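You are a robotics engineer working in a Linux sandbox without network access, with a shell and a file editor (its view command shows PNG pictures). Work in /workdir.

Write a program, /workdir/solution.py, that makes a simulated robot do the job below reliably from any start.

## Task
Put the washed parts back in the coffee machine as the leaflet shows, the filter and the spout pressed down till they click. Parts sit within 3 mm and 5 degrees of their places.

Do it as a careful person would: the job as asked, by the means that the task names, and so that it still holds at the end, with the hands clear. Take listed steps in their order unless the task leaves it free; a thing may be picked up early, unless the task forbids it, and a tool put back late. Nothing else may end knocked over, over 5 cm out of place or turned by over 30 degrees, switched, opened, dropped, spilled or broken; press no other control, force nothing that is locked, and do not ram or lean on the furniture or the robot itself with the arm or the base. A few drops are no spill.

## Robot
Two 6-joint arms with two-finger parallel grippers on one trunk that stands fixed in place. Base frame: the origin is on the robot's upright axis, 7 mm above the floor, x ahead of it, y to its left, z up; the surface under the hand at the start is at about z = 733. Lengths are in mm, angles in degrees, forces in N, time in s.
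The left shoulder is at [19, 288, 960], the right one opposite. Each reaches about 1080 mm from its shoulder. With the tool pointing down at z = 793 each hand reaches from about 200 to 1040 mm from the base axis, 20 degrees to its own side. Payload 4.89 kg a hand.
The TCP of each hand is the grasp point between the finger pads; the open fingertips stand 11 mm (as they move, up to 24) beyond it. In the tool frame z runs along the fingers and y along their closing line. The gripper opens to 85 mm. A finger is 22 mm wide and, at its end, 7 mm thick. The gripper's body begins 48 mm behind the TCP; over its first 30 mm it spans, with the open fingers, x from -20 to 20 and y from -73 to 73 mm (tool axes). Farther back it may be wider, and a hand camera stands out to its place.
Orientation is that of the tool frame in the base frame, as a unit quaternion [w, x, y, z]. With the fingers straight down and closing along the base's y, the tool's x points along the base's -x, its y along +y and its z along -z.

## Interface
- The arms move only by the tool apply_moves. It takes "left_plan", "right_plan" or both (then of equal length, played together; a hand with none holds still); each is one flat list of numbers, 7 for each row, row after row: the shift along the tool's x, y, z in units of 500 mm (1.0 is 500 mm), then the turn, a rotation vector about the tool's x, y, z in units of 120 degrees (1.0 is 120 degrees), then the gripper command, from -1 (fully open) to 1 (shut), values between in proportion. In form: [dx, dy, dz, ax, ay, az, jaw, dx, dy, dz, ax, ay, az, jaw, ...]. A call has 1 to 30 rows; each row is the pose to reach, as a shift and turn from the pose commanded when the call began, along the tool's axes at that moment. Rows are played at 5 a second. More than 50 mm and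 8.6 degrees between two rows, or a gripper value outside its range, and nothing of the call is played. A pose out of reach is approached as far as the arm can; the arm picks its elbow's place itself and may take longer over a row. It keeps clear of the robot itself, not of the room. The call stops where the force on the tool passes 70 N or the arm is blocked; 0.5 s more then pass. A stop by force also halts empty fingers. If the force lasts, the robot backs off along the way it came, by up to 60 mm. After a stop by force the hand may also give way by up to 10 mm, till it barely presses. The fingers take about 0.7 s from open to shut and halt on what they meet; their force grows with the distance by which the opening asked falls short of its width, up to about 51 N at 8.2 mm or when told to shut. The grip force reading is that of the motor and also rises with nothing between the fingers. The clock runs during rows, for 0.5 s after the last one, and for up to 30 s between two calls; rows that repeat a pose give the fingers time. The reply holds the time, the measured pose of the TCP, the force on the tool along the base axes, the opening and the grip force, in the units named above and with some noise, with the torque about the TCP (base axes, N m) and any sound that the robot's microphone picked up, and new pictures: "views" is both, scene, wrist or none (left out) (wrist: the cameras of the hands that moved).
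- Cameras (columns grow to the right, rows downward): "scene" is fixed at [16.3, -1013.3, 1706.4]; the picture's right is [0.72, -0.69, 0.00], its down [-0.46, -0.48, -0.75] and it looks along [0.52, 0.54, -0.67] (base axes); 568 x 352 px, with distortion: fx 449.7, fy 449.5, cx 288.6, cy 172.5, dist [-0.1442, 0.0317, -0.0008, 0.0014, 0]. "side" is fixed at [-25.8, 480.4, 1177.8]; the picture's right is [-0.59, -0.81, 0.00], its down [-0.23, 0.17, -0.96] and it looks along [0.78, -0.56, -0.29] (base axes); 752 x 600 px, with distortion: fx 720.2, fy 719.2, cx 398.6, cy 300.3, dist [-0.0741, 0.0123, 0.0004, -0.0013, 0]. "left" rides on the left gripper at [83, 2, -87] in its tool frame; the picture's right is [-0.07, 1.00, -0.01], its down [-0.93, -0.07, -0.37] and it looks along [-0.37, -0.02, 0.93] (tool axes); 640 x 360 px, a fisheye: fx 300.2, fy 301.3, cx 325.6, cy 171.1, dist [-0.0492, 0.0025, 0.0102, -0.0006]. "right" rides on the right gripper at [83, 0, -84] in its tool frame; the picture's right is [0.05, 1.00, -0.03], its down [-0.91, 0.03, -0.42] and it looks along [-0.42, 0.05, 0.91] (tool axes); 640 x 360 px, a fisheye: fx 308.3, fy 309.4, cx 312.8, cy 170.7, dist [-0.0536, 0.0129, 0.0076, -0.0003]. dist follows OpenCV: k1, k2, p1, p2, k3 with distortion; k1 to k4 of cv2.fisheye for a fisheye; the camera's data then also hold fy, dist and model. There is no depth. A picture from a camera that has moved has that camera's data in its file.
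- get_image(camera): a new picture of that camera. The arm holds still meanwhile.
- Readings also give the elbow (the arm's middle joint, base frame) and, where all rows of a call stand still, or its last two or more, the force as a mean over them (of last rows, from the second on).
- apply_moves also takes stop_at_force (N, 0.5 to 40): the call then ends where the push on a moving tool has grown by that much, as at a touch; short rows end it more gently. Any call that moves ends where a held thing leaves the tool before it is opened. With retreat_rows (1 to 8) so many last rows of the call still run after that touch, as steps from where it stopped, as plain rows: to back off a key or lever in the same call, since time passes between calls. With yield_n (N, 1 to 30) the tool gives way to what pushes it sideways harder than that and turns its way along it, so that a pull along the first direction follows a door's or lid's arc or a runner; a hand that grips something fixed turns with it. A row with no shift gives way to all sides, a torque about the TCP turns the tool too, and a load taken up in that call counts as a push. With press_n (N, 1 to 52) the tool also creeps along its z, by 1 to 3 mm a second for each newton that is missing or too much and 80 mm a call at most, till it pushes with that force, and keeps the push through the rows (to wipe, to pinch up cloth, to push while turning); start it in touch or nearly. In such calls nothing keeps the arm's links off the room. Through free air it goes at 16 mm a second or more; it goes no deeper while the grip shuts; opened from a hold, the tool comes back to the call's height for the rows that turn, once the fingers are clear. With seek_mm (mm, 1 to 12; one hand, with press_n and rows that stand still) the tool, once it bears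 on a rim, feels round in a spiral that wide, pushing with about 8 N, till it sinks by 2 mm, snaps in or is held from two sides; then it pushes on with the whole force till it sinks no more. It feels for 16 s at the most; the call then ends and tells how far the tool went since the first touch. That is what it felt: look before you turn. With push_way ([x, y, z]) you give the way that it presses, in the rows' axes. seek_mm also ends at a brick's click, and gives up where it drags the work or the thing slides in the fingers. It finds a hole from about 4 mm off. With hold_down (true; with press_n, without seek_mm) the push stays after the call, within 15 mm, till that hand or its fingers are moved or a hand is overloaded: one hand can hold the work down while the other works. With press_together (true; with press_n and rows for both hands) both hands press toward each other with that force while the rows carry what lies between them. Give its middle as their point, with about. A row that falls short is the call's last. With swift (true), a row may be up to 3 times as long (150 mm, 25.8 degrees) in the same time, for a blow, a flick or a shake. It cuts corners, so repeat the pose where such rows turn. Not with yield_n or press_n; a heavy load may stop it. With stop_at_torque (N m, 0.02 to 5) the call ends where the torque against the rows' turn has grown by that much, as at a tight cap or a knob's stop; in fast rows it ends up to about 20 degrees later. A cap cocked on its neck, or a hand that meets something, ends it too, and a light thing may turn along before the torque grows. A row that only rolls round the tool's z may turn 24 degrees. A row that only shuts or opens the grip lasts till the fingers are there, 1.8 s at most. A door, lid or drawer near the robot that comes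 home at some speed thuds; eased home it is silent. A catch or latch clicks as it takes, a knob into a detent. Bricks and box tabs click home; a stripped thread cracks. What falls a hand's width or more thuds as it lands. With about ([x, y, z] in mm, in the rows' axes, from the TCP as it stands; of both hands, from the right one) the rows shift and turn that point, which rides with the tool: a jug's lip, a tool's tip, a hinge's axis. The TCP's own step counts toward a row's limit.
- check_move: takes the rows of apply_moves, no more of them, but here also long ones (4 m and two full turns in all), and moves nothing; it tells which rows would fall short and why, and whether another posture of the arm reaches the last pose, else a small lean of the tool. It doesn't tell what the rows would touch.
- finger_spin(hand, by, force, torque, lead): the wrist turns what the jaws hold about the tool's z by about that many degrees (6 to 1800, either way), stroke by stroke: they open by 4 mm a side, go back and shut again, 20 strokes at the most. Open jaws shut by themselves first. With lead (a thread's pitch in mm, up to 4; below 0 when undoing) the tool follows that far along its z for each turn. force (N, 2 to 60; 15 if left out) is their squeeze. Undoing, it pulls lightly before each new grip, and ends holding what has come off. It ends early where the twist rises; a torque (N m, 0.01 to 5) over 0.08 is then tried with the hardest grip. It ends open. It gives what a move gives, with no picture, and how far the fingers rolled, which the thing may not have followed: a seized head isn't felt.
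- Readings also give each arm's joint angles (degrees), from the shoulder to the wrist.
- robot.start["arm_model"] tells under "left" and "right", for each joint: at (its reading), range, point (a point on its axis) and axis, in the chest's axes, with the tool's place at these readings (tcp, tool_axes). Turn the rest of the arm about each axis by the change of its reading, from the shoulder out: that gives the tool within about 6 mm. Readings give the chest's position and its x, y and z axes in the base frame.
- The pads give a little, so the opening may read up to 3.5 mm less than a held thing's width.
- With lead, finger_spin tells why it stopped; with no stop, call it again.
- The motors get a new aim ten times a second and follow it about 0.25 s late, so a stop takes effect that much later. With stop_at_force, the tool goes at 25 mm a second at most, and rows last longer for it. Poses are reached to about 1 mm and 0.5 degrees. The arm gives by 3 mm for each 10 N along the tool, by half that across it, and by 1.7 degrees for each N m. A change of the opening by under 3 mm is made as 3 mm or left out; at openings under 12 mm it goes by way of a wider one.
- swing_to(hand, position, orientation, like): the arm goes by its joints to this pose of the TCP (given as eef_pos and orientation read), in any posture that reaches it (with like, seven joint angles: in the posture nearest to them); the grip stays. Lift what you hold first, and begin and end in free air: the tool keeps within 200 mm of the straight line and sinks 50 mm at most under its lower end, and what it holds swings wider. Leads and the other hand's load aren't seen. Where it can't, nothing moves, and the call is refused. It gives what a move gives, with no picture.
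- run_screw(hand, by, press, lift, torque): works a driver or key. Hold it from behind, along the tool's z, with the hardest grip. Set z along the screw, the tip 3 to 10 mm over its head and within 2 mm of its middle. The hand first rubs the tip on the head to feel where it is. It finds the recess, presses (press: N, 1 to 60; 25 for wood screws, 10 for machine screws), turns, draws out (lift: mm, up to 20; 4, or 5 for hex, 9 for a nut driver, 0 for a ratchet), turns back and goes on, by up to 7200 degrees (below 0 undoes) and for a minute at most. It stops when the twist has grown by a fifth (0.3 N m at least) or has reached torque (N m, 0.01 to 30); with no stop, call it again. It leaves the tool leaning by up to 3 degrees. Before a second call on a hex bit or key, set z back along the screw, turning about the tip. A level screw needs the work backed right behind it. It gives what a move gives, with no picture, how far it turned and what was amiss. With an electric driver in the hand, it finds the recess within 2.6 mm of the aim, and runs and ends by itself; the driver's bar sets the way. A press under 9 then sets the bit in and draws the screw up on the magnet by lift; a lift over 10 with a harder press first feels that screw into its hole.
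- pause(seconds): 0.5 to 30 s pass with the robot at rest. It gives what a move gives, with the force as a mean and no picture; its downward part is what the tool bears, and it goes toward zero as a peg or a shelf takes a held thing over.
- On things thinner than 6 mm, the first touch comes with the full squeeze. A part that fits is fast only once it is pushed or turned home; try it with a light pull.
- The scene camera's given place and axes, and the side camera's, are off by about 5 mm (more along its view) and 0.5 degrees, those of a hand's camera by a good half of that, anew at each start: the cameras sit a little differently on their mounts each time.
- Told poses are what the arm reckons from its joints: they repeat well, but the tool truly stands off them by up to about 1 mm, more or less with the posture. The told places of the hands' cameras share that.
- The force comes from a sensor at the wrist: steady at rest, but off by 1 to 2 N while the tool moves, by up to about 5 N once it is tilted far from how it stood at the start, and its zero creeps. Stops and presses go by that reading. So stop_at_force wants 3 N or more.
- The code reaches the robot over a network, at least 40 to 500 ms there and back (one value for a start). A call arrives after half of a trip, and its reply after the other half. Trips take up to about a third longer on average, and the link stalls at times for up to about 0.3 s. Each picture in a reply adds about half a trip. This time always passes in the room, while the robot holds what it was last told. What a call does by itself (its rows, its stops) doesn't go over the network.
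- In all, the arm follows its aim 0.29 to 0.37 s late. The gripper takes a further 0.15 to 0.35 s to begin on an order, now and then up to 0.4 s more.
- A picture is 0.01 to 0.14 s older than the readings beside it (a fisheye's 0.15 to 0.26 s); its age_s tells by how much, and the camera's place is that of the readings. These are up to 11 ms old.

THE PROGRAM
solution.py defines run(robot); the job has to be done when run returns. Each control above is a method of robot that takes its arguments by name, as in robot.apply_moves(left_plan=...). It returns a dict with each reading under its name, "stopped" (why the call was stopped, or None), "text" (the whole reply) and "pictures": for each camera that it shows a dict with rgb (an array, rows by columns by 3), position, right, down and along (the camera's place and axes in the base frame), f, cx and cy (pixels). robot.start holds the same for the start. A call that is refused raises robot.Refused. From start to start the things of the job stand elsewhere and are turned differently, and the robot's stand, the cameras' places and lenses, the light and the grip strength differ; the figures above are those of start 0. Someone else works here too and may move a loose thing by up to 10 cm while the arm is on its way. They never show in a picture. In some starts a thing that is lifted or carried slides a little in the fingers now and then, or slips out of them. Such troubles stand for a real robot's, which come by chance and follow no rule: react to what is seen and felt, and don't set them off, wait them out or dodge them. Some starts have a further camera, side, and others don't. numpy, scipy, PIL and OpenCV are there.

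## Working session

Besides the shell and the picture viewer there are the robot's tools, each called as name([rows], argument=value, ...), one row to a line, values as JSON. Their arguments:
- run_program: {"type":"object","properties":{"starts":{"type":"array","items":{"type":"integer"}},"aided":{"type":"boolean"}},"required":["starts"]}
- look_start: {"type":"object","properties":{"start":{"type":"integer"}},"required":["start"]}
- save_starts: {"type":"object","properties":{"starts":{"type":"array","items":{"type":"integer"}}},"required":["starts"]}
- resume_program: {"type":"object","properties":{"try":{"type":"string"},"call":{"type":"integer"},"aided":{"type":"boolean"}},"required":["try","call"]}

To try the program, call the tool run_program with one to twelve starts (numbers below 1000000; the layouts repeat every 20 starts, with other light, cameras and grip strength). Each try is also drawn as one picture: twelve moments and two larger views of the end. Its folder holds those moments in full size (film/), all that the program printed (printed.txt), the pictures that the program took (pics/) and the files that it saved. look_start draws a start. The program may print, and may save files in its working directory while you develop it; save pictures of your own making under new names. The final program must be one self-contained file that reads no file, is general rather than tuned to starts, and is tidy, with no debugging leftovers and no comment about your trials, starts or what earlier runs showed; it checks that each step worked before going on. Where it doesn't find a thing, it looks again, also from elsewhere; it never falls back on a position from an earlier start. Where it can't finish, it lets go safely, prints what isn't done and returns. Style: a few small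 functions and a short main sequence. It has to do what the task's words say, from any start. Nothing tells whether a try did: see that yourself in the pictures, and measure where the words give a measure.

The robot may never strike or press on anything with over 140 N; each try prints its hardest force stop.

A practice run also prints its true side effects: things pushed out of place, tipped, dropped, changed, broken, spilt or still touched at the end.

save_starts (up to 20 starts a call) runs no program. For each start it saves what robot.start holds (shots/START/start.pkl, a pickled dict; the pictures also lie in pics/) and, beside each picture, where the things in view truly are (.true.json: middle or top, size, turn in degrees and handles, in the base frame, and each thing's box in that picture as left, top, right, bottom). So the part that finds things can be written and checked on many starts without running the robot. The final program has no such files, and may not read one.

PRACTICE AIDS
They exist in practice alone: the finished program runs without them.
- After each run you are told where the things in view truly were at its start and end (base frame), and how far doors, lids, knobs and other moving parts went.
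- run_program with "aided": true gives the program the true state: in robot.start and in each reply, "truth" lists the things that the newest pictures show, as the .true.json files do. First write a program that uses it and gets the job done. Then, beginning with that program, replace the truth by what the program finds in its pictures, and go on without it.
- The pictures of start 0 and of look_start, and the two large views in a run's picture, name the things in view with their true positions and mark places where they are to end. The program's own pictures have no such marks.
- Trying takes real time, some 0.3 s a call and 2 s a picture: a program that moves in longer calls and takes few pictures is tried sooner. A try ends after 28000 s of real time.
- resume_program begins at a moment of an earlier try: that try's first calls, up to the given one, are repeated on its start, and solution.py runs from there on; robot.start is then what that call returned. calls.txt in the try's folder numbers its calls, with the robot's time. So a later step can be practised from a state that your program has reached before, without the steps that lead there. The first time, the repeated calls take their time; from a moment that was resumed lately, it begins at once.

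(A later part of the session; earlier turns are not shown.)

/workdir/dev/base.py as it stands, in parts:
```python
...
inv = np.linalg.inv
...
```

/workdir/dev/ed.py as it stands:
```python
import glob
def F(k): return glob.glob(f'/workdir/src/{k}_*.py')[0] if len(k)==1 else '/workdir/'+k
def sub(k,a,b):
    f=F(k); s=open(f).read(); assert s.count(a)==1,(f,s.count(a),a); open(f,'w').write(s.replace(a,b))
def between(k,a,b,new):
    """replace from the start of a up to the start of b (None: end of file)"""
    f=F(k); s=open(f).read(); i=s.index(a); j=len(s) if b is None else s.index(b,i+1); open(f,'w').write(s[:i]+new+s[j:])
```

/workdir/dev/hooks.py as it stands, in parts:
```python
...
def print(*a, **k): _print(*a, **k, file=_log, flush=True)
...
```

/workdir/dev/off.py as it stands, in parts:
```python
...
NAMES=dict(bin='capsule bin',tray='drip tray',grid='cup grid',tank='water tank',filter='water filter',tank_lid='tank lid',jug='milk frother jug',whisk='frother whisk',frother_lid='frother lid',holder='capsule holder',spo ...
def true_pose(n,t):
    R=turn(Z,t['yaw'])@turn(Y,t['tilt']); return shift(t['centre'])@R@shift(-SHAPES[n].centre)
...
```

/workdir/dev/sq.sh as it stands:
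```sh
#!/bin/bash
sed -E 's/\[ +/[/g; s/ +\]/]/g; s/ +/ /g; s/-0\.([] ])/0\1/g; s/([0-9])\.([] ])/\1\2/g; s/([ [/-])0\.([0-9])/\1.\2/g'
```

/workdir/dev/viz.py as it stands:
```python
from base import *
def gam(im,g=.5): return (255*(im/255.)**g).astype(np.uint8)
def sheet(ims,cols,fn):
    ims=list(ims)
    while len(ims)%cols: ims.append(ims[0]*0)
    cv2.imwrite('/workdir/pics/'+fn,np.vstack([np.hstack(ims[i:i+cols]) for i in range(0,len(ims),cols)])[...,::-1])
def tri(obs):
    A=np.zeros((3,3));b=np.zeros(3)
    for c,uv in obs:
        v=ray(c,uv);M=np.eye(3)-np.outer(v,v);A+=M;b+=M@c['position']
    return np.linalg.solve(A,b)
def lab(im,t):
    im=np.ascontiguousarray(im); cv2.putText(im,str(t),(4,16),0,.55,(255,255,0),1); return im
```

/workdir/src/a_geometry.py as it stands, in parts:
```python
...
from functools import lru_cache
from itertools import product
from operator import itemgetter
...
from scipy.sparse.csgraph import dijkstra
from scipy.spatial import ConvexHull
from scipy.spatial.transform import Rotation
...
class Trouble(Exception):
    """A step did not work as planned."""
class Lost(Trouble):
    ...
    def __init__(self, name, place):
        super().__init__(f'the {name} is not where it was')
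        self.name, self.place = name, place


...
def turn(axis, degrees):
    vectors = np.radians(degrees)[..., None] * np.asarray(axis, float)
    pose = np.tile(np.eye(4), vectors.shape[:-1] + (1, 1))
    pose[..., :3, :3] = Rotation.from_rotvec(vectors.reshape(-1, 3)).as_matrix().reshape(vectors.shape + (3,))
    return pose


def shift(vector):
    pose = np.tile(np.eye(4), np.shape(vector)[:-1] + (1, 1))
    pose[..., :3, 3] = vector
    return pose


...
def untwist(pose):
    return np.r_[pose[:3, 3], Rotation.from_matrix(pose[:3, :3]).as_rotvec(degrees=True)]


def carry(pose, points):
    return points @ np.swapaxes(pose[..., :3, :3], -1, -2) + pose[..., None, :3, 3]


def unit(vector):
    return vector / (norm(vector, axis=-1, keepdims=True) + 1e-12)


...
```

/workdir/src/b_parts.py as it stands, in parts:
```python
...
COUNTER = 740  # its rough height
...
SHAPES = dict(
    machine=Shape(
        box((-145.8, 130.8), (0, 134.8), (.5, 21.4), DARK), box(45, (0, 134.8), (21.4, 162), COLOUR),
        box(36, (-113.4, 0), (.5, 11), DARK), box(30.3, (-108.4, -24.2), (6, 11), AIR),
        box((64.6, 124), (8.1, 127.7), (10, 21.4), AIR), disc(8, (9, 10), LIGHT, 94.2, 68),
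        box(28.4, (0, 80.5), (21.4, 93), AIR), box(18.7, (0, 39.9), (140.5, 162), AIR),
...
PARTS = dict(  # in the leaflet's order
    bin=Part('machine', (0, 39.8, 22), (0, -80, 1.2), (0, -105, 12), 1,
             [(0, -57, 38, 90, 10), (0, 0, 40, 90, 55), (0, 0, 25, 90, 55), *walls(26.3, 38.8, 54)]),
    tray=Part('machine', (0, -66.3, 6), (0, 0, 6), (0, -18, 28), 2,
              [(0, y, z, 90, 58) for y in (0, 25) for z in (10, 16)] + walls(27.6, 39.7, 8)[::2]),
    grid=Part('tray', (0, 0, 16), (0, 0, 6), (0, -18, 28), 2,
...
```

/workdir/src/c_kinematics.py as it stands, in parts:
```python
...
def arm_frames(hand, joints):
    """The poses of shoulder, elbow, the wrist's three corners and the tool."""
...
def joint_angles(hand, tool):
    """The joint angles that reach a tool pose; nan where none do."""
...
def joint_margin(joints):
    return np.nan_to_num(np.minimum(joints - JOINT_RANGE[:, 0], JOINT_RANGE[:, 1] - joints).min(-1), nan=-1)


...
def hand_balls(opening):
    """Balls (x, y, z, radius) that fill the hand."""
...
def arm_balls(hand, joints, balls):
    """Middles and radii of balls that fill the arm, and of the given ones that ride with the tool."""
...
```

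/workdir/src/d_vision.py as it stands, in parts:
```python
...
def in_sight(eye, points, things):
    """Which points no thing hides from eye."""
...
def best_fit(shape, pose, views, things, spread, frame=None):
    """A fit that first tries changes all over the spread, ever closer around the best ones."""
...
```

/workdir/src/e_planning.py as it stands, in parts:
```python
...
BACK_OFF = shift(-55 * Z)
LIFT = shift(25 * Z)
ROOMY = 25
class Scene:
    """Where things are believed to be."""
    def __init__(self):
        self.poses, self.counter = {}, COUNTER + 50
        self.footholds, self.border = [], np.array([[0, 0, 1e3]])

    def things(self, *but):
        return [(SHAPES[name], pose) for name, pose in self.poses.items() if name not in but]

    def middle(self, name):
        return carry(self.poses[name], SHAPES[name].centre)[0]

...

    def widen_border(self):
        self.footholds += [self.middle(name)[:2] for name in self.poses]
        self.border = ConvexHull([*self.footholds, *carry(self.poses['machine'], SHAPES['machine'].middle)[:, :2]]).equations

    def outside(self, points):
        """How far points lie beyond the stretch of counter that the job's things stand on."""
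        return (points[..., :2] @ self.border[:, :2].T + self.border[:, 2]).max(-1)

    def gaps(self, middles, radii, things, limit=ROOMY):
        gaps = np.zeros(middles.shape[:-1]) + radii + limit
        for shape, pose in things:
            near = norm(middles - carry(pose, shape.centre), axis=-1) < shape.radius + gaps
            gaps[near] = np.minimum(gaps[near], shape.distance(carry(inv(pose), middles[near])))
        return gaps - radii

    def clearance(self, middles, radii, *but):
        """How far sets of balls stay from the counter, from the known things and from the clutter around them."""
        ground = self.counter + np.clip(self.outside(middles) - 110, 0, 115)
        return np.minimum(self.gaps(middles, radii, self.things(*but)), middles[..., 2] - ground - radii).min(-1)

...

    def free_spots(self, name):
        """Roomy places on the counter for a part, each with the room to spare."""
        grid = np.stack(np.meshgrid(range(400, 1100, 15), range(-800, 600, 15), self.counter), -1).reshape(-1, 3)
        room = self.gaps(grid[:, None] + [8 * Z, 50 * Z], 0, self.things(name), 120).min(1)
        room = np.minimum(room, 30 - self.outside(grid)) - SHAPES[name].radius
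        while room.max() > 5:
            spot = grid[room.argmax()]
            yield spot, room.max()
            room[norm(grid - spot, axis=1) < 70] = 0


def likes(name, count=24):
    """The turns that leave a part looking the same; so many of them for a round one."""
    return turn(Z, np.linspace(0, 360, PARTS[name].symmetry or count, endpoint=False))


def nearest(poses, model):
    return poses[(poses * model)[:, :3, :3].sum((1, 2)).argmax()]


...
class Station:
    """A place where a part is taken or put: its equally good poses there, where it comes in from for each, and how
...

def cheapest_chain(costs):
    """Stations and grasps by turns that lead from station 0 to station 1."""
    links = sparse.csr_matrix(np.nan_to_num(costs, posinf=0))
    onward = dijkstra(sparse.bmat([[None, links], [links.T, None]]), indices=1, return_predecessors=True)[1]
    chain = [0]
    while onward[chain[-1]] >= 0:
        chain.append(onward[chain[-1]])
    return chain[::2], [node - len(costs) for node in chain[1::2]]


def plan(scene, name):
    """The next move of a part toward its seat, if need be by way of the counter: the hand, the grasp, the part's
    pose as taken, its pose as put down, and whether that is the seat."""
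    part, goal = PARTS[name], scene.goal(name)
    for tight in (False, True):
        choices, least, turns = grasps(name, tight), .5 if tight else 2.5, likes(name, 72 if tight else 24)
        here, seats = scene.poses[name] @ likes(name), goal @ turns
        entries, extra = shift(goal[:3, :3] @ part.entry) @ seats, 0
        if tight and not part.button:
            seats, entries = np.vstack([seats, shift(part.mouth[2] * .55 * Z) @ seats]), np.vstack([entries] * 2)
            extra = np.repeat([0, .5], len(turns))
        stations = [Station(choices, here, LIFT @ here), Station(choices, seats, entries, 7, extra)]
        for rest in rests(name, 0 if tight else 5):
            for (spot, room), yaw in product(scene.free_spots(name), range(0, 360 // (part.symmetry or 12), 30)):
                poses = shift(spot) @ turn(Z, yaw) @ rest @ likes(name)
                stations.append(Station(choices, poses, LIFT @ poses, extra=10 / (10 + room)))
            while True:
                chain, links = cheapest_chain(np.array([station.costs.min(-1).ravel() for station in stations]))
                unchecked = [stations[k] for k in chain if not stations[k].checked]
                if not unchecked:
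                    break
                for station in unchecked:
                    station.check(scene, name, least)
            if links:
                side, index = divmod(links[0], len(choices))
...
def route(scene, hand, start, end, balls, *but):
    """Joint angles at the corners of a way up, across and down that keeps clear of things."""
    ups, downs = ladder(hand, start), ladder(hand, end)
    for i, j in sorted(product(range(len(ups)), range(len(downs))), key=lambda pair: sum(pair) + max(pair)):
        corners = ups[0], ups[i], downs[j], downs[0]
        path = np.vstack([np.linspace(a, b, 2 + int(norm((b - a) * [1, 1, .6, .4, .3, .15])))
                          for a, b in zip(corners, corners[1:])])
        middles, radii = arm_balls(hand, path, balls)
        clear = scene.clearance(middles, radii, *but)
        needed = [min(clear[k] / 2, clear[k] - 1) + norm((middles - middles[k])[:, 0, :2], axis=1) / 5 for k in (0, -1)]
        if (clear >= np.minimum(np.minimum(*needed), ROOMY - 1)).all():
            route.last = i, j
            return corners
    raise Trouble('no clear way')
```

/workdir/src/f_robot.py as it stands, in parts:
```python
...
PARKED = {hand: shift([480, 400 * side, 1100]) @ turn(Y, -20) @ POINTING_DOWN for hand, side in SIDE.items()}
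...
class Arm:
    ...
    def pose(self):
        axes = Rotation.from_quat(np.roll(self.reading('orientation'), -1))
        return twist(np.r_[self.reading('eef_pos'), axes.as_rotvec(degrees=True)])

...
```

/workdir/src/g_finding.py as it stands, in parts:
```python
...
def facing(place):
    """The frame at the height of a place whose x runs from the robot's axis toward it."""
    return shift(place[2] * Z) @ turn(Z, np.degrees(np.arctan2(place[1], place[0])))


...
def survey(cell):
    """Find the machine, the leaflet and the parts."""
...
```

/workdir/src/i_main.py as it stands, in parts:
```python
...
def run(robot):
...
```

```bash
cd /workdir/dev && python3 - <<'E'
from ed import *
sub('a','from itertools import product','from itertools import groupby, product')
sub('a','from scipy.spatial import ConvexHull','from scipy.spatial import ConvexHull, KDTree')
sub('a',"self.name, self.place = name, place","self.place = place")
sub('e','LIFT = shift(25 * Z)','LIFT = shift(16 * Z)')
sub('e','self.poses, self.counter = {}, COUNTER + 50','self.poses, self.seated, self.counter = {}, set(), COUNTER + 50')
sub('e','''    def widen_border(self):''','''    def misfit(self, name, pose):
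        """How far a part at this pose is from its seat, and by what angle."""
        centre, goal = shift(SHAPES[name].centre), self.goal(name)
        change = untwist(inv(goal @ centre) @ nearest(pose @ likes(name, 720), goal) @ centre)
        return norm(change[:3]), norm(change[3:])

    def follow_machine(self, views, play, held=()):
        """The machine stands loose: see where it is now, and move what sits in it along."""
        before = self.poses['machine']
        now = best_fit(SHAPES['machine'], before, views, [*self.things('machine'), *held], (play, play, .3, .01, .01, play / 3))
        for name in 'machine', *self.seated:
            self.poses[name] = shift((before - now)[2, 3] * Z) @ now @ inv(before) @ self.poses[name]

    def widen_border(self):''')
between('e','def cheapest_chain','def plan(','''def cheapest_way(graph, first, last):
    """The nodes that lead from first to last; only the first where none do."""
    onward, way = dijkstra(graph, directed=False, indices=last, return_predecessors=True)[1], [first]
    while onward[way[-1]] >= 0:
        way.append(onward[way[-1]])
    return way


def cheapest_chain(costs):
    """Stations and grasps by turns that lead from station 0 to station 1."""
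    links = sparse.csr_matrix(np.nan_to_num(costs, posinf=0))
    chain = cheapest_way(sparse.bmat([[None, links], [links.T, None]]), 0, 1)
    return chain[::2], [node - len(costs) for node in chain[1::2]]


''')
sub('e','''                stations.append(Station(choices, poses, LIFT @ poses, extra=10 / (10 + room)))''',
'''                detour = norm(spot - scene.middle(name)) + 1.5 * norm(spot - goal[:3, 3])
                stations.append(Station(choices, poses, LIFT @ poses, extra=10 / (10 + room) + detour / 1500))''')
sub('e','''    """Joint angles at the corners of a way up, across and down that keeps clear of things."""''','''    """The legs, each a chain of tool poses, of a way up, across and down that keeps clear of things."""''')
between('e','            route.last = i, j',None,'''            return [arm_frames(hand, np.linspace(a, b, 12))[-1] for a, b in zip(corners, corners[1:])]
    raise Trouble('no clear way')


class Lattice:
    """Places and turns for a load between two tool poses. A cell counts steps along the line between them, aside
    from it, and through the turn."""
    STEP = 20

    def __init__(self, scene, hand, start, end, balls, middle, long_way):
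        self.scene, self.hand, self.start, self.balls = scene, hand, start, balls
        self.ends = carry(np.array([start, end]), middle[None])[:, 0]
        spin, line = untwist(end @ inv(start))[3:], (self.ends[1] - self.ends[0]) * [1, 1, 0] + 1e-3 * X
        spin = spin - 360 * long_way * unit(spin)
        self.last = np.array([norm(line) // self.STEP + 1, 0, norm(spin) // 15 + 1], int)
        self.axes = np.array([line / self.last[0], self.STEP * np.cross(Z, unit(line)), 0 * Z])
        self.spin = spin / self.last[2]
        self.room = scene.clearance(*arm_balls(hand, joint_angles(hand, np.array([start, end])), balls))

    def tools(self, cells, heights):
        places = self.ends[0] + cells @ self.axes + np.multiply.outer(heights, Z)
        return shift(places) @ turn(self.spin, cells[:, 2]) @ shift(-self.ends[0]) @ self.start

    def lowest(self, cells, heights, margin):
        """The least heights, from these up, at which the arm and the load are clear in each cell."""
        away = norm((self.ends[0] + cells @ self.axes - self.ends[:, None])[..., :2], axis=-1)
        needed, blocked = np.minimum(margin, (self.room[:, None] - 2 + away / 6).min(0)), np.arange(len(cells))
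        while len(blocked):
            joints = joint_angles(self.hand, self.tools(cells[blocked], heights[blocked]))
            within = (joint_margin(joints) > 1) & (heights[blocked] < 250)
            heights[blocked[~within]], blocked = np.inf, blocked[within]
            blocked = blocked[self.scene.clearance(*arm_balls(self.hand, joints[within], self.balls)) < needed[blocked]]
            heights[blocked] += 12 + abs(heights[blocked]) / 8
        return heights

    def legs(self):
        """The way on which a load that slipped would fall least, and farthest from the counter's edge; or None."""
        cells = np.array(list(product(range(-4, self.last[0] + 5), range(-9, 10), range(self.last[2] + 1))))
        first, last = (np.flatnonzero((cells == cell).all(1))[0] for cell in (0, self.last))
        bottoms = (carry(self.tools(cells, 0), self.balls[:, :3])[..., 2] - self.balls[:, 3]).min(1)
        floors = (self.scene.counter + LIFT[2, 3] - bottoms).round()
        heights = self.lowest(cells, floors.copy(), 10)
        heights[[first, last]] = self.ends[:, 2] - self.ends[0, 2]
        brink = np.maximum(self.scene.outside(self.ends[0] + cells @ self.axes) + 70, 0) / 45
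        harm = (1 + abs(heights - floors) / 20) * (1 + brink ** 3)
        pairs = KDTree(cells).query_pairs(1.8, output_type='ndarray')
        a, b = pairs[np.isfinite(heights[pairs]).all(1)].T
        costs = np.maximum(harm[a], harm[b]) * (self.STEP * norm(cells[a] - cells[b], axis=1) + abs(heights[a] - heights[b]))
        way = cheapest_way(sparse.csr_matrix((costs, (a, b)), (len(cells),) * 2), first, last)
        steps = np.linspace(cells[way[:-1]], cells[way[1:]], 4, axis=1)
        levels = np.maximum(heights[way[:-1]], heights[way[1:]]).repeat(4)
        levels = self.lowest(steps.reshape(-1, 3), levels, 4).reshape(-1, 4).max(1)
        if len(way) > 1 and np.isfinite(levels).all():
            runs = [self.tools(np.vstack(steps[list(run)]), level) for level, run in groupby(range(len(steps)), levels.item)]
            return [leg for run in runs for leg in (run[:1], run)]


def low_route(scene, hand, start, end, balls, middle):
    """The legs of a way for a load: low over the counter if there is one."""
    ends = joint_angles(hand, np.array([start, end]))
    if joint_margin(ends).min() > 0:
        halfway = arm_frames(hand, ends.mean(0))[-1]
        long_way = untwist(halfway @ inv(start))[3:] @ untwist(end @ inv(start))[3:] < -1000
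        legs = Lattice(scene, hand, start, end, balls, middle, long_way).legs()
        if legs:
            return [*legs, [end]]
    return route(scene, hand, start, end, balls)


''')
E
cat > p1.py <<'E'
from off import *
import os,off
def scene_of(s):
    d=pickle.load(open(glob.glob(f'/workdir/runs/0[01]?_start{s}/survey.pkl')[0],'rb')); M,err=pickle.load(open(f'/workdir/dev/cal_{s}.pkl','rb'))
    sc=Scene(); sc.poses={n:true_pose(n,d['truth'][NAMES[n]]) for n in PARTS}; sc.counter=M[2,3]; sc.poses['machine']=M
    for n in PARTS: sc.poses[n][2,3]+=sc.counter-carry(sc.poses[n],SHAPES[n].points)[:,2].min()
    L=d['truth']['coffee machine leaflet']; sc.poses['leaflet']=shift(L['centre'])@turn(Z,L['yaw'])@turn(X,-30)@shift([0,-15,-160])
    sc.widen_border()
    return sc
tilt=lambda T: round(np.degrees(np.arccos(np.clip(-T[2,2],-1,1))))
def plot(sc,n,loads):
    im=np.full((300,520,3),255,np.uint8); F=inv(facing(sc.poses['machine'][:3,3])); px=lambda p:np.int32(np.c_[260-carry(F,p)[:,1]*.45,(1130-carry(F,p)[:,0])*.45])
    for S,T in sc.things():
        for p in px(carry(T,S.points)): cv2.circle(im,p,0,(0,0,0),-1)
    for T in loads:
        P=carry(T,SHAPES[n].points); h=P[:,2].min()-sc.counter
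        cv2.polylines(im,[cv2.convexHull(px(P))],True,(0,200,0) if h<22 else (255,160,0) if h<60 else (255,0,0))
    return lab(im,n)
if __name__=='__main__':
  for s in map(int,sys.argv[1:]):
    sc=scene_of(s); t0=time.time(); out=[]; at=dict(PARKED); ims=[]
    for n in PARTS:
        o=n[:6]+':'
        try:
            for k in range(4):
                h,g,a,b,last=plan(sc,n); o+='*'*plan.tight+f'{h[0].upper()}{g.width}/{tilt(a@g.pose)}'+(f'>{tilt(b@g.pose)}' if tilt(a@g.pose)!=tilt(b@g.pose) else '')
                route(sc,h,at[h],a@g.pose@BACK_OFF,hand_balls(min(85,g.width+16)))
                P=carry(inv(g.pose),SHAPES[n].points[::3]); del sc.poses[n]
                legs=low_route(sc,h,LIFT@a@g.pose,(shift(sc.goal(n)[:3,:3]@PARTS[n].entry) if last else LIFT)@b@g.pose,np.vstack([hand_balls(g.width),np.c_[P,0*P[:,0]]]),carry(inv(g.pose),SHAPES[n].centre)[0])
                T=np.vstack(legs); H=carry(T,P)[...,2].min(1)-sc.counter
                o+=('!high' if len(legs[0])>1 else '')+'(%d)'%H.max(); ims.append(plot(sc,n,T[::3]@inv(g.pose)))
                at=dict(PARKED); at[h]=b@g.pose@BACK_OFF; sc.poses[n]=b
                if last: break
        except Trouble as e: o+='!!'+str(e)[:8]; sc.poses[n]=sc.goal(n); at=dict(PARKED)
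        if '*' in o or '!' in o or os.environ.get('ALL'): out.append(o)
    print(s,*out,round(time.time()-t0),flush=True); sheet(ims,3,'a.png')
E
export OMP_NUM_THREADS=1; ALL=1 /usr/bin/time -f %MkB python3 p1.py 5
```

```text
bash: /usr/bin/time: No such file or directory
```

```bash
cd /workdir/dev && export OMP_NUM_THREADS=1; echo 'import resource; print(resource.getrusage(0).ru_maxrss//1000,"MB") if __name__=="__main__" else 0' >> p1.py; ALL=1 python3 p1.py 5
```

```text
5 bin:L55/0(16)L10/10(33) tray:R58/0(41) grid:L58/0(49) tank:R3/0(41) filter:*R13/15>1(42)*R34/20>70(26)R13/0(166) tank_l:R58/0(166) jug:R70/10(56)R5/20!high(225) whisk:L12/40(115) frothe:R22/20!high(268) holder:R6/30(197) spout:L36/10(197) 29
323 MB
```

View /workdir/pics/a.png

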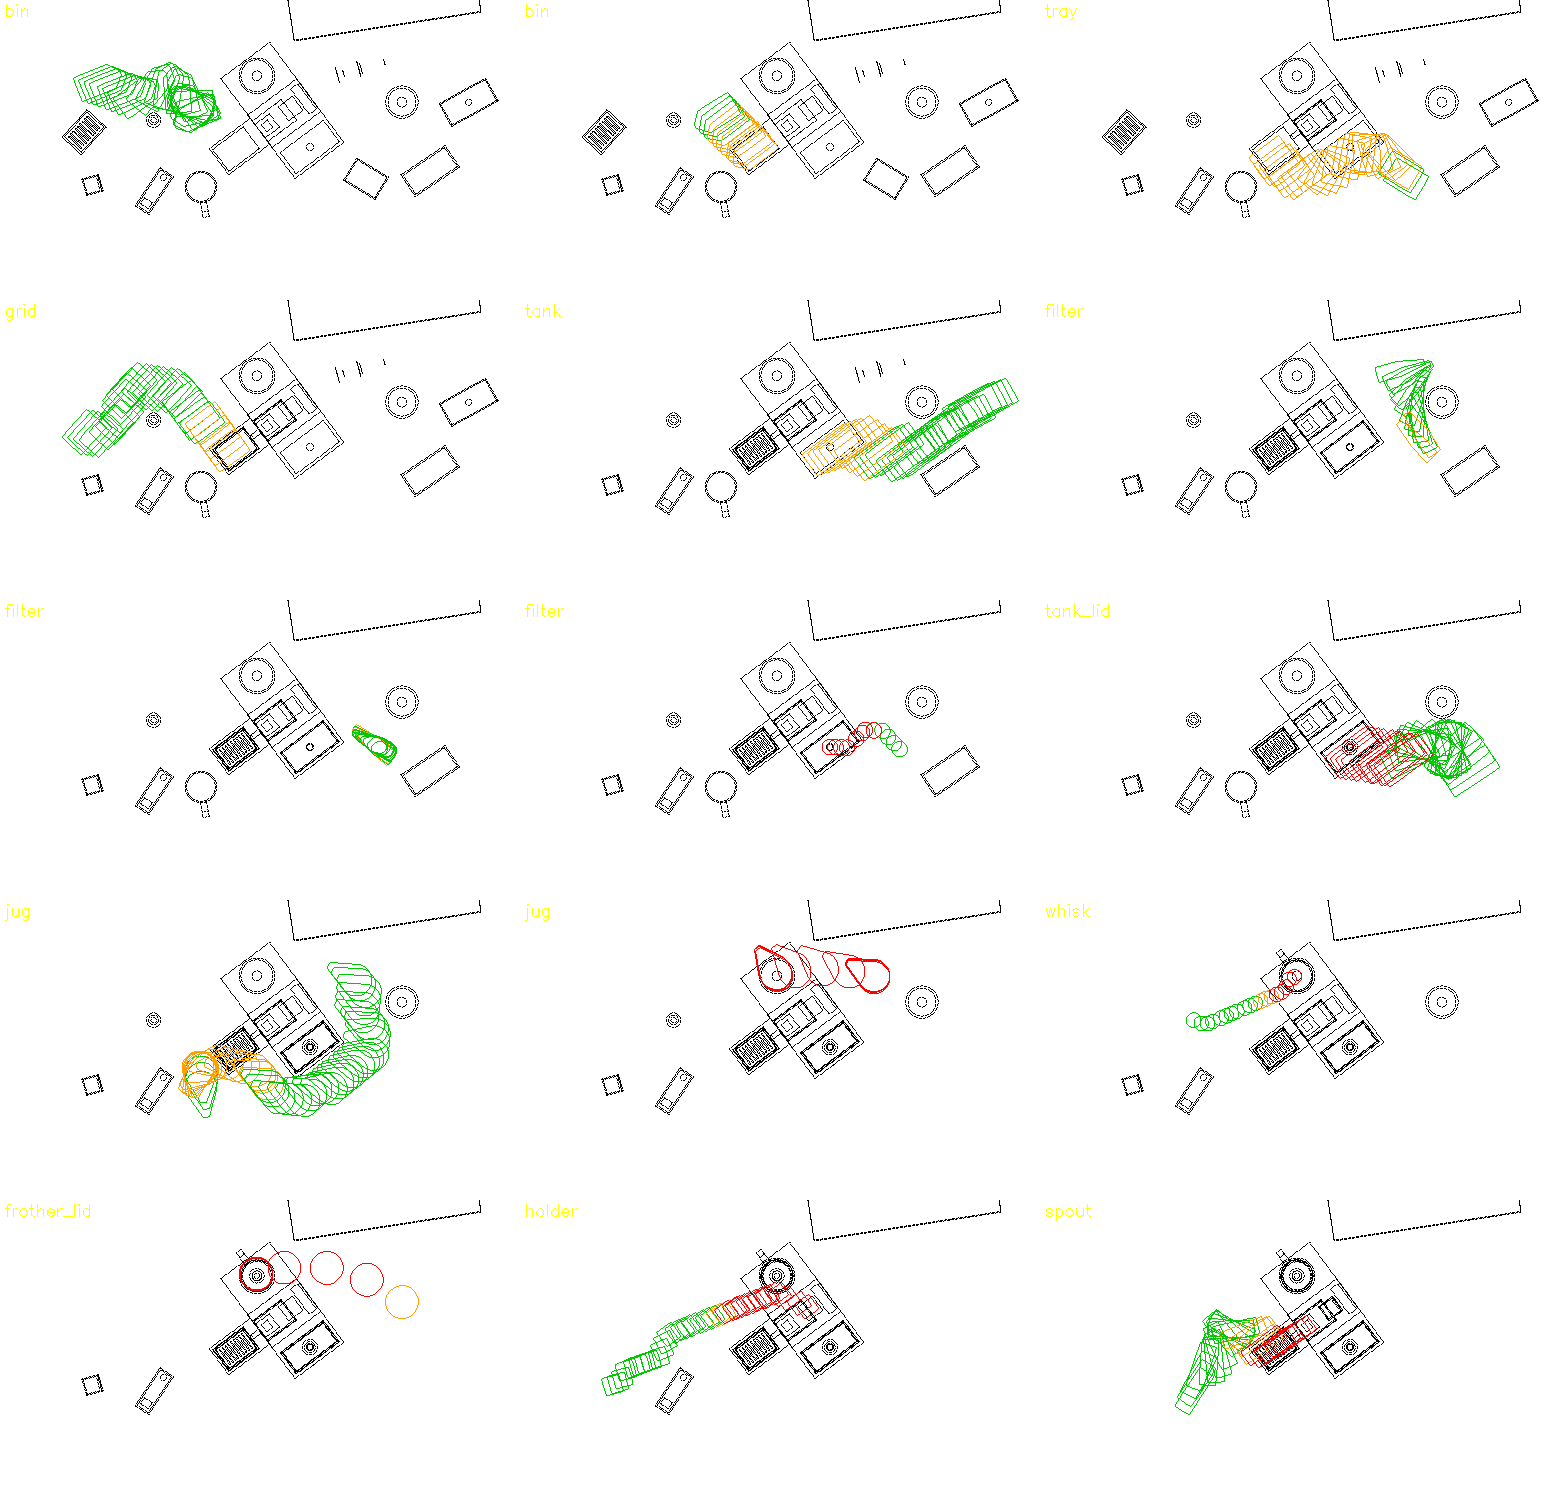

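```bash
cd /workdir/dev && python3 - <<'E'
from ed import *
sub('e','''        cells = np.array(list(product(range(-4, self.last[0] + 5), range(-9, 10), range(self.last[2] + 1))))
''','''        cells = np.array(list(product(range(-7, self.last[0] + 8), range(-17, 18), range(self.last[2] + 1))))
        cells = cells[self.scene.outside(self.ends[0] + cells @ self.axes) < 50]
''')
sub('e','''            for (spot, room), yaw in product(scene.free_spots(name), range(0, 360 // (part.symmetry or 12), 30)):
                poses = shift(spot) @ turn(Z, yaw) @ rest @ likes(name)
                detour = norm(spot - scene.middle(name)) + 1.5 * norm(spot - goal[:3, 3])
                stations.append(Station(choices, poses, LIFT @ poses, extra=10 / (10 + room) + detour / 1500))''',
'''            for (spot, cost), yaw in product(scene.free_spots(name), range(0, 360 // (part.symmetry or 12), 30)):
                poses = shift(spot) @ turn(Z, yaw) @ rest @ likes(name)
                stations.append(Station(choices, poses, LIFT @ poses, extra=cost))''')
between('e','    def free_spots(','def likes(','''    def free_spots(self, name):
        """Places on the counter for a part; the roomier and the more on its way, the less each costs."""
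        grid = np.stack(np.meshgrid(range(400, 1100, 15), range(-800, 600, 15), self.counter), -1).reshape(-1, 3)
        room = self.gaps(grid[:, None] + [8 * Z, 50 * Z], 0, self.things(name), 120).min(1)
        room = np.minimum(room, 30 - self.outside(grid)) - SHAPES[name].radius
        ends = np.array([self.middle(name), self.goal(name)[:3, 3]]) + 50 * Z
        while room.max() > 5:
            spot = grid[room.argmax()]
            direct = in_sight(spot + 70 * Z, ends, [(SHAPES['machine'], self.poses['machine'])])
            yield spot, 10 / (10 + room.max()) + (norm(ends - spot, axis=1) + 300 * ~direct) @ [1, 2] / 1500
            room[norm(grid - spot, axis=1) < 70] = 0


''')
E
export OMP_NUM_THREADS=1; (python3 p1.py 0 1 2 3 4 5 6 7 8 9 > /tmp/a.txt & python3 p1.py 10 11 12 13 14 15 16 17 18 19 > /tmp/b.txt; wait); cat /tmp/a.txt /tmp/b.txt
```

```text
0 holder:R38/10(16)R6/10!high(264) 25
1 27
2 18
3 21
4 holder:L6/30!high(264) 17
5 filter:*R13/15>1(42)*R34/20>70(26)R13/0(166) jug:R70/10(56)R5/20!high(225) frothe:R22/20!high(268) 31
6 35
7 tank:*L3/32>33(56) 17
8 tank_l:R58/0!high(217) frothe:R22/0!high(151) holder:*L38/53(16)R22/10(197) 24
9 filter:*R34/0>1(16)R13/20>70(24)R13/0(166) 29
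388 MB
10 19
11 filter:*L34/45(22)*R13/25!high(269) 28
12 14
13 15
14 whisk:*R12/25(122) 28
15 filter:R34/40>50(21)R13/10!high(239) holder:R6/10!high(235) 31
16 13
17 tank_l:R58/10!high(187) holder:L6/30!high(235) 16
18 holder:L38/20(16)R6/10!high(235) 17
19 20
476 MB
```

```bash
cd /workdir/dev && python3 - <<'E'
from ed import *
between('e','        while len(blocked):','    def legs(','''        while len(blocked):
            some, blocked = blocked[:1000], blocked[1000:]
            joints = joint_angles(self.hand, self.tools(cells[some], heights[some]))
            within = (joint_margin(joints) > 1) & (heights[some] < 250)
            heights[some[~within]], some = np.inf, some[within]
            lack = needed[some] - self.scene.clearance(*arm_balls(self.hand, joints[within], self.balls))
            heights[some] += (lack > 0) * 10 * np.ceil(lack / 10)
            blocked = np.r_[blocked, some[lack > 0]]
        return heights

''')
sub('e','''        bottoms = (carry(self.tools(cells, 0), self.balls[:, :3])[..., 2] - self.balls[:, 3]).min(1)
''','''        bottoms = np.array([min(carry(tool, self.balls[:, :3])[:, 2] - self.balls[:, 3]) for tool in self.tools(cells, 0)])
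''')
E
export OMP_NUM_THREADS=1; (python3 p1.py 0 4 5 8 > /tmp/a.txt & python3 p1.py 11 15 17 18 > /tmp/b.txt; wait); cat /tmp/a.txt /tmp/b.txt
```

```text
0 23
4 14
5 filter:*R13/15>1(47)*R34/20>70(26)R13/0(150) jug:R70/10(56)R5/20!high(225) frothe:R22/20!high(268) 28
8 filter:R34/50>40(28)R13/10!high(238) frothe:R22/0!high(151) holder:*L38/53(16)R22/10(177) 22
296 MB
11 filter:*L34/45(22)*R13/25!high(269) 27
15 filter:R34/40>50(21)R13/10!high(239) holder:R6/10!high(235) 26
17 15
18 holder:L38/20(16)R6/10!high(235) 16
182 MB
```

```bash
cd /workdir/dev && cat > p3.py <<'E'
"""why no low route"""
import off,sys
from off import *
_low=Lattice.lowest; _legs=Lattice.legs
def low(s,c,h,m):
    r=_low(s,c,h,m); s.log=getattr(s,'log',[])+[(c,r.copy())]; return r
def legs(s):
    r=_legs(s)
    if r is None:
        c,h=s.log[0]; print('last',s.last,'room',s.room,'dz',s.ends[1,2]-s.ends[0,2],'path',len(s.log[1][1]),np.isinf(s.log[1][1]).sum())
        for e,z in ((0,0),(s.last,s.ends[1,2]-s.ends[0,2])):
            near=(abs(c-e).max(1)<=1)&(c[:,2]==(e+np.zeros(3))[2]); print('  ',h[near],joint_angles(s.hand,s.tools(np.zeros((1,3))+e,z)).round())
    return r
Lattice.lowest=low; Lattice.legs=legs
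exec(open('p1.py').read())
E
export OMP_NUM_THREADS=1; (python3 p3.py 5 8 > /tmp/a.txt & python3 p3.py 11 15 18 > /tmp/b.txt; wait); cat /tmp/a.txt /tmp/b.txt | ./sq.sh
```

```text
last [11 0 2] room [16 18.31] dz 31.971809998442495 path 44 1
 [0 0 0 0 0 0 0 0 0] [[-1 56 55 121 73 121]]
 [30 40 160 30 30 160 inf 30 30] [[16 70 26 114 84 162]]
last [17 0 3] room [16 20.02] dz 105.9756436944997 path 68 4
 [0 0 0 0 0 0 0 0 0] [[-10 54 65 125 71 106]]
 [100 150 160 inf 100 150 inf inf 100] [[14 71 18 108 83 160]]
5 filter:*R13/15>1(47)*R34/20>70(26)R13/0(150) jug:R70/10(56)R5/20!high(225) frothe:R22/20!high(268) 29
last [11 0 12] room [16 17.74] dz 134.01659088897804 path 60 1
 [0 0 0 0 0 0 0 0 0] [[-11 37 79 109 82 49]]
 [130 130 130 130 130 130 inf inf inf] [[6 60 20 83 99 -110]]
last [8 0 7] room [16 20.02] dz 105.98742465811597 path 44 2
 [0 0 0 0 0 0 0 0 0] [[27 63 43 106 90 -50]]
 [100 100 100 100 100 100 160 160 160] [[16 55 42 97 90 35]]
8 filter:R34/50>40(28)R13/10!high(238) frothe:R22/0!high(151) holder:*L38/53(16)R22/10(177) 21
293 MB
last [16 0 14] room [16 17.73] dz 134.02081376014985 path 80 2
 [0 0 0 0 0 0 0 0 0] [[5 38 75 92 76 32]]
 [130 130 160 130 130 130 inf inf inf] [[19 63 21 106 101 -155]]
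11 filter:*L34/45(22)*R13/25!high(269) 27
last [10 0 2] room [16 17.82] dz 133.9940220738887 path 40 3
 [0 0 0 0 0 0 0 0 0] [[-9 51 60 121 88 -9]]
 [130 130 130 inf 130 130 inf 130 160] [[6 61 20 90 94 26]]
last [18 0 9] room [16 16.01] dz 161.99648252766576 path 76 2
 [0 0 0 0 0 0 0 0 0] [[30 45 81 132 83 -47]]
 [160 160 inf 160 160 inf 160 inf inf] [[13 66 15 85 99 63]]
15 filter:R34/40>50(21)R13/10!high(239) holder:R6/10!high(235) 25
last [13 0 5] room [16 16.01] dz 162.00607879746678 path 52 1
 [0 0 0 0 0 0 0 0 0] [[21 42 87 138 94 21]]
 [160 160 160 160 160 inf 160 inf inf] [[5 65 15 85 81 -61]]
18 holder:L38/20(16)R6/10!high(235) 15
182 MB
```

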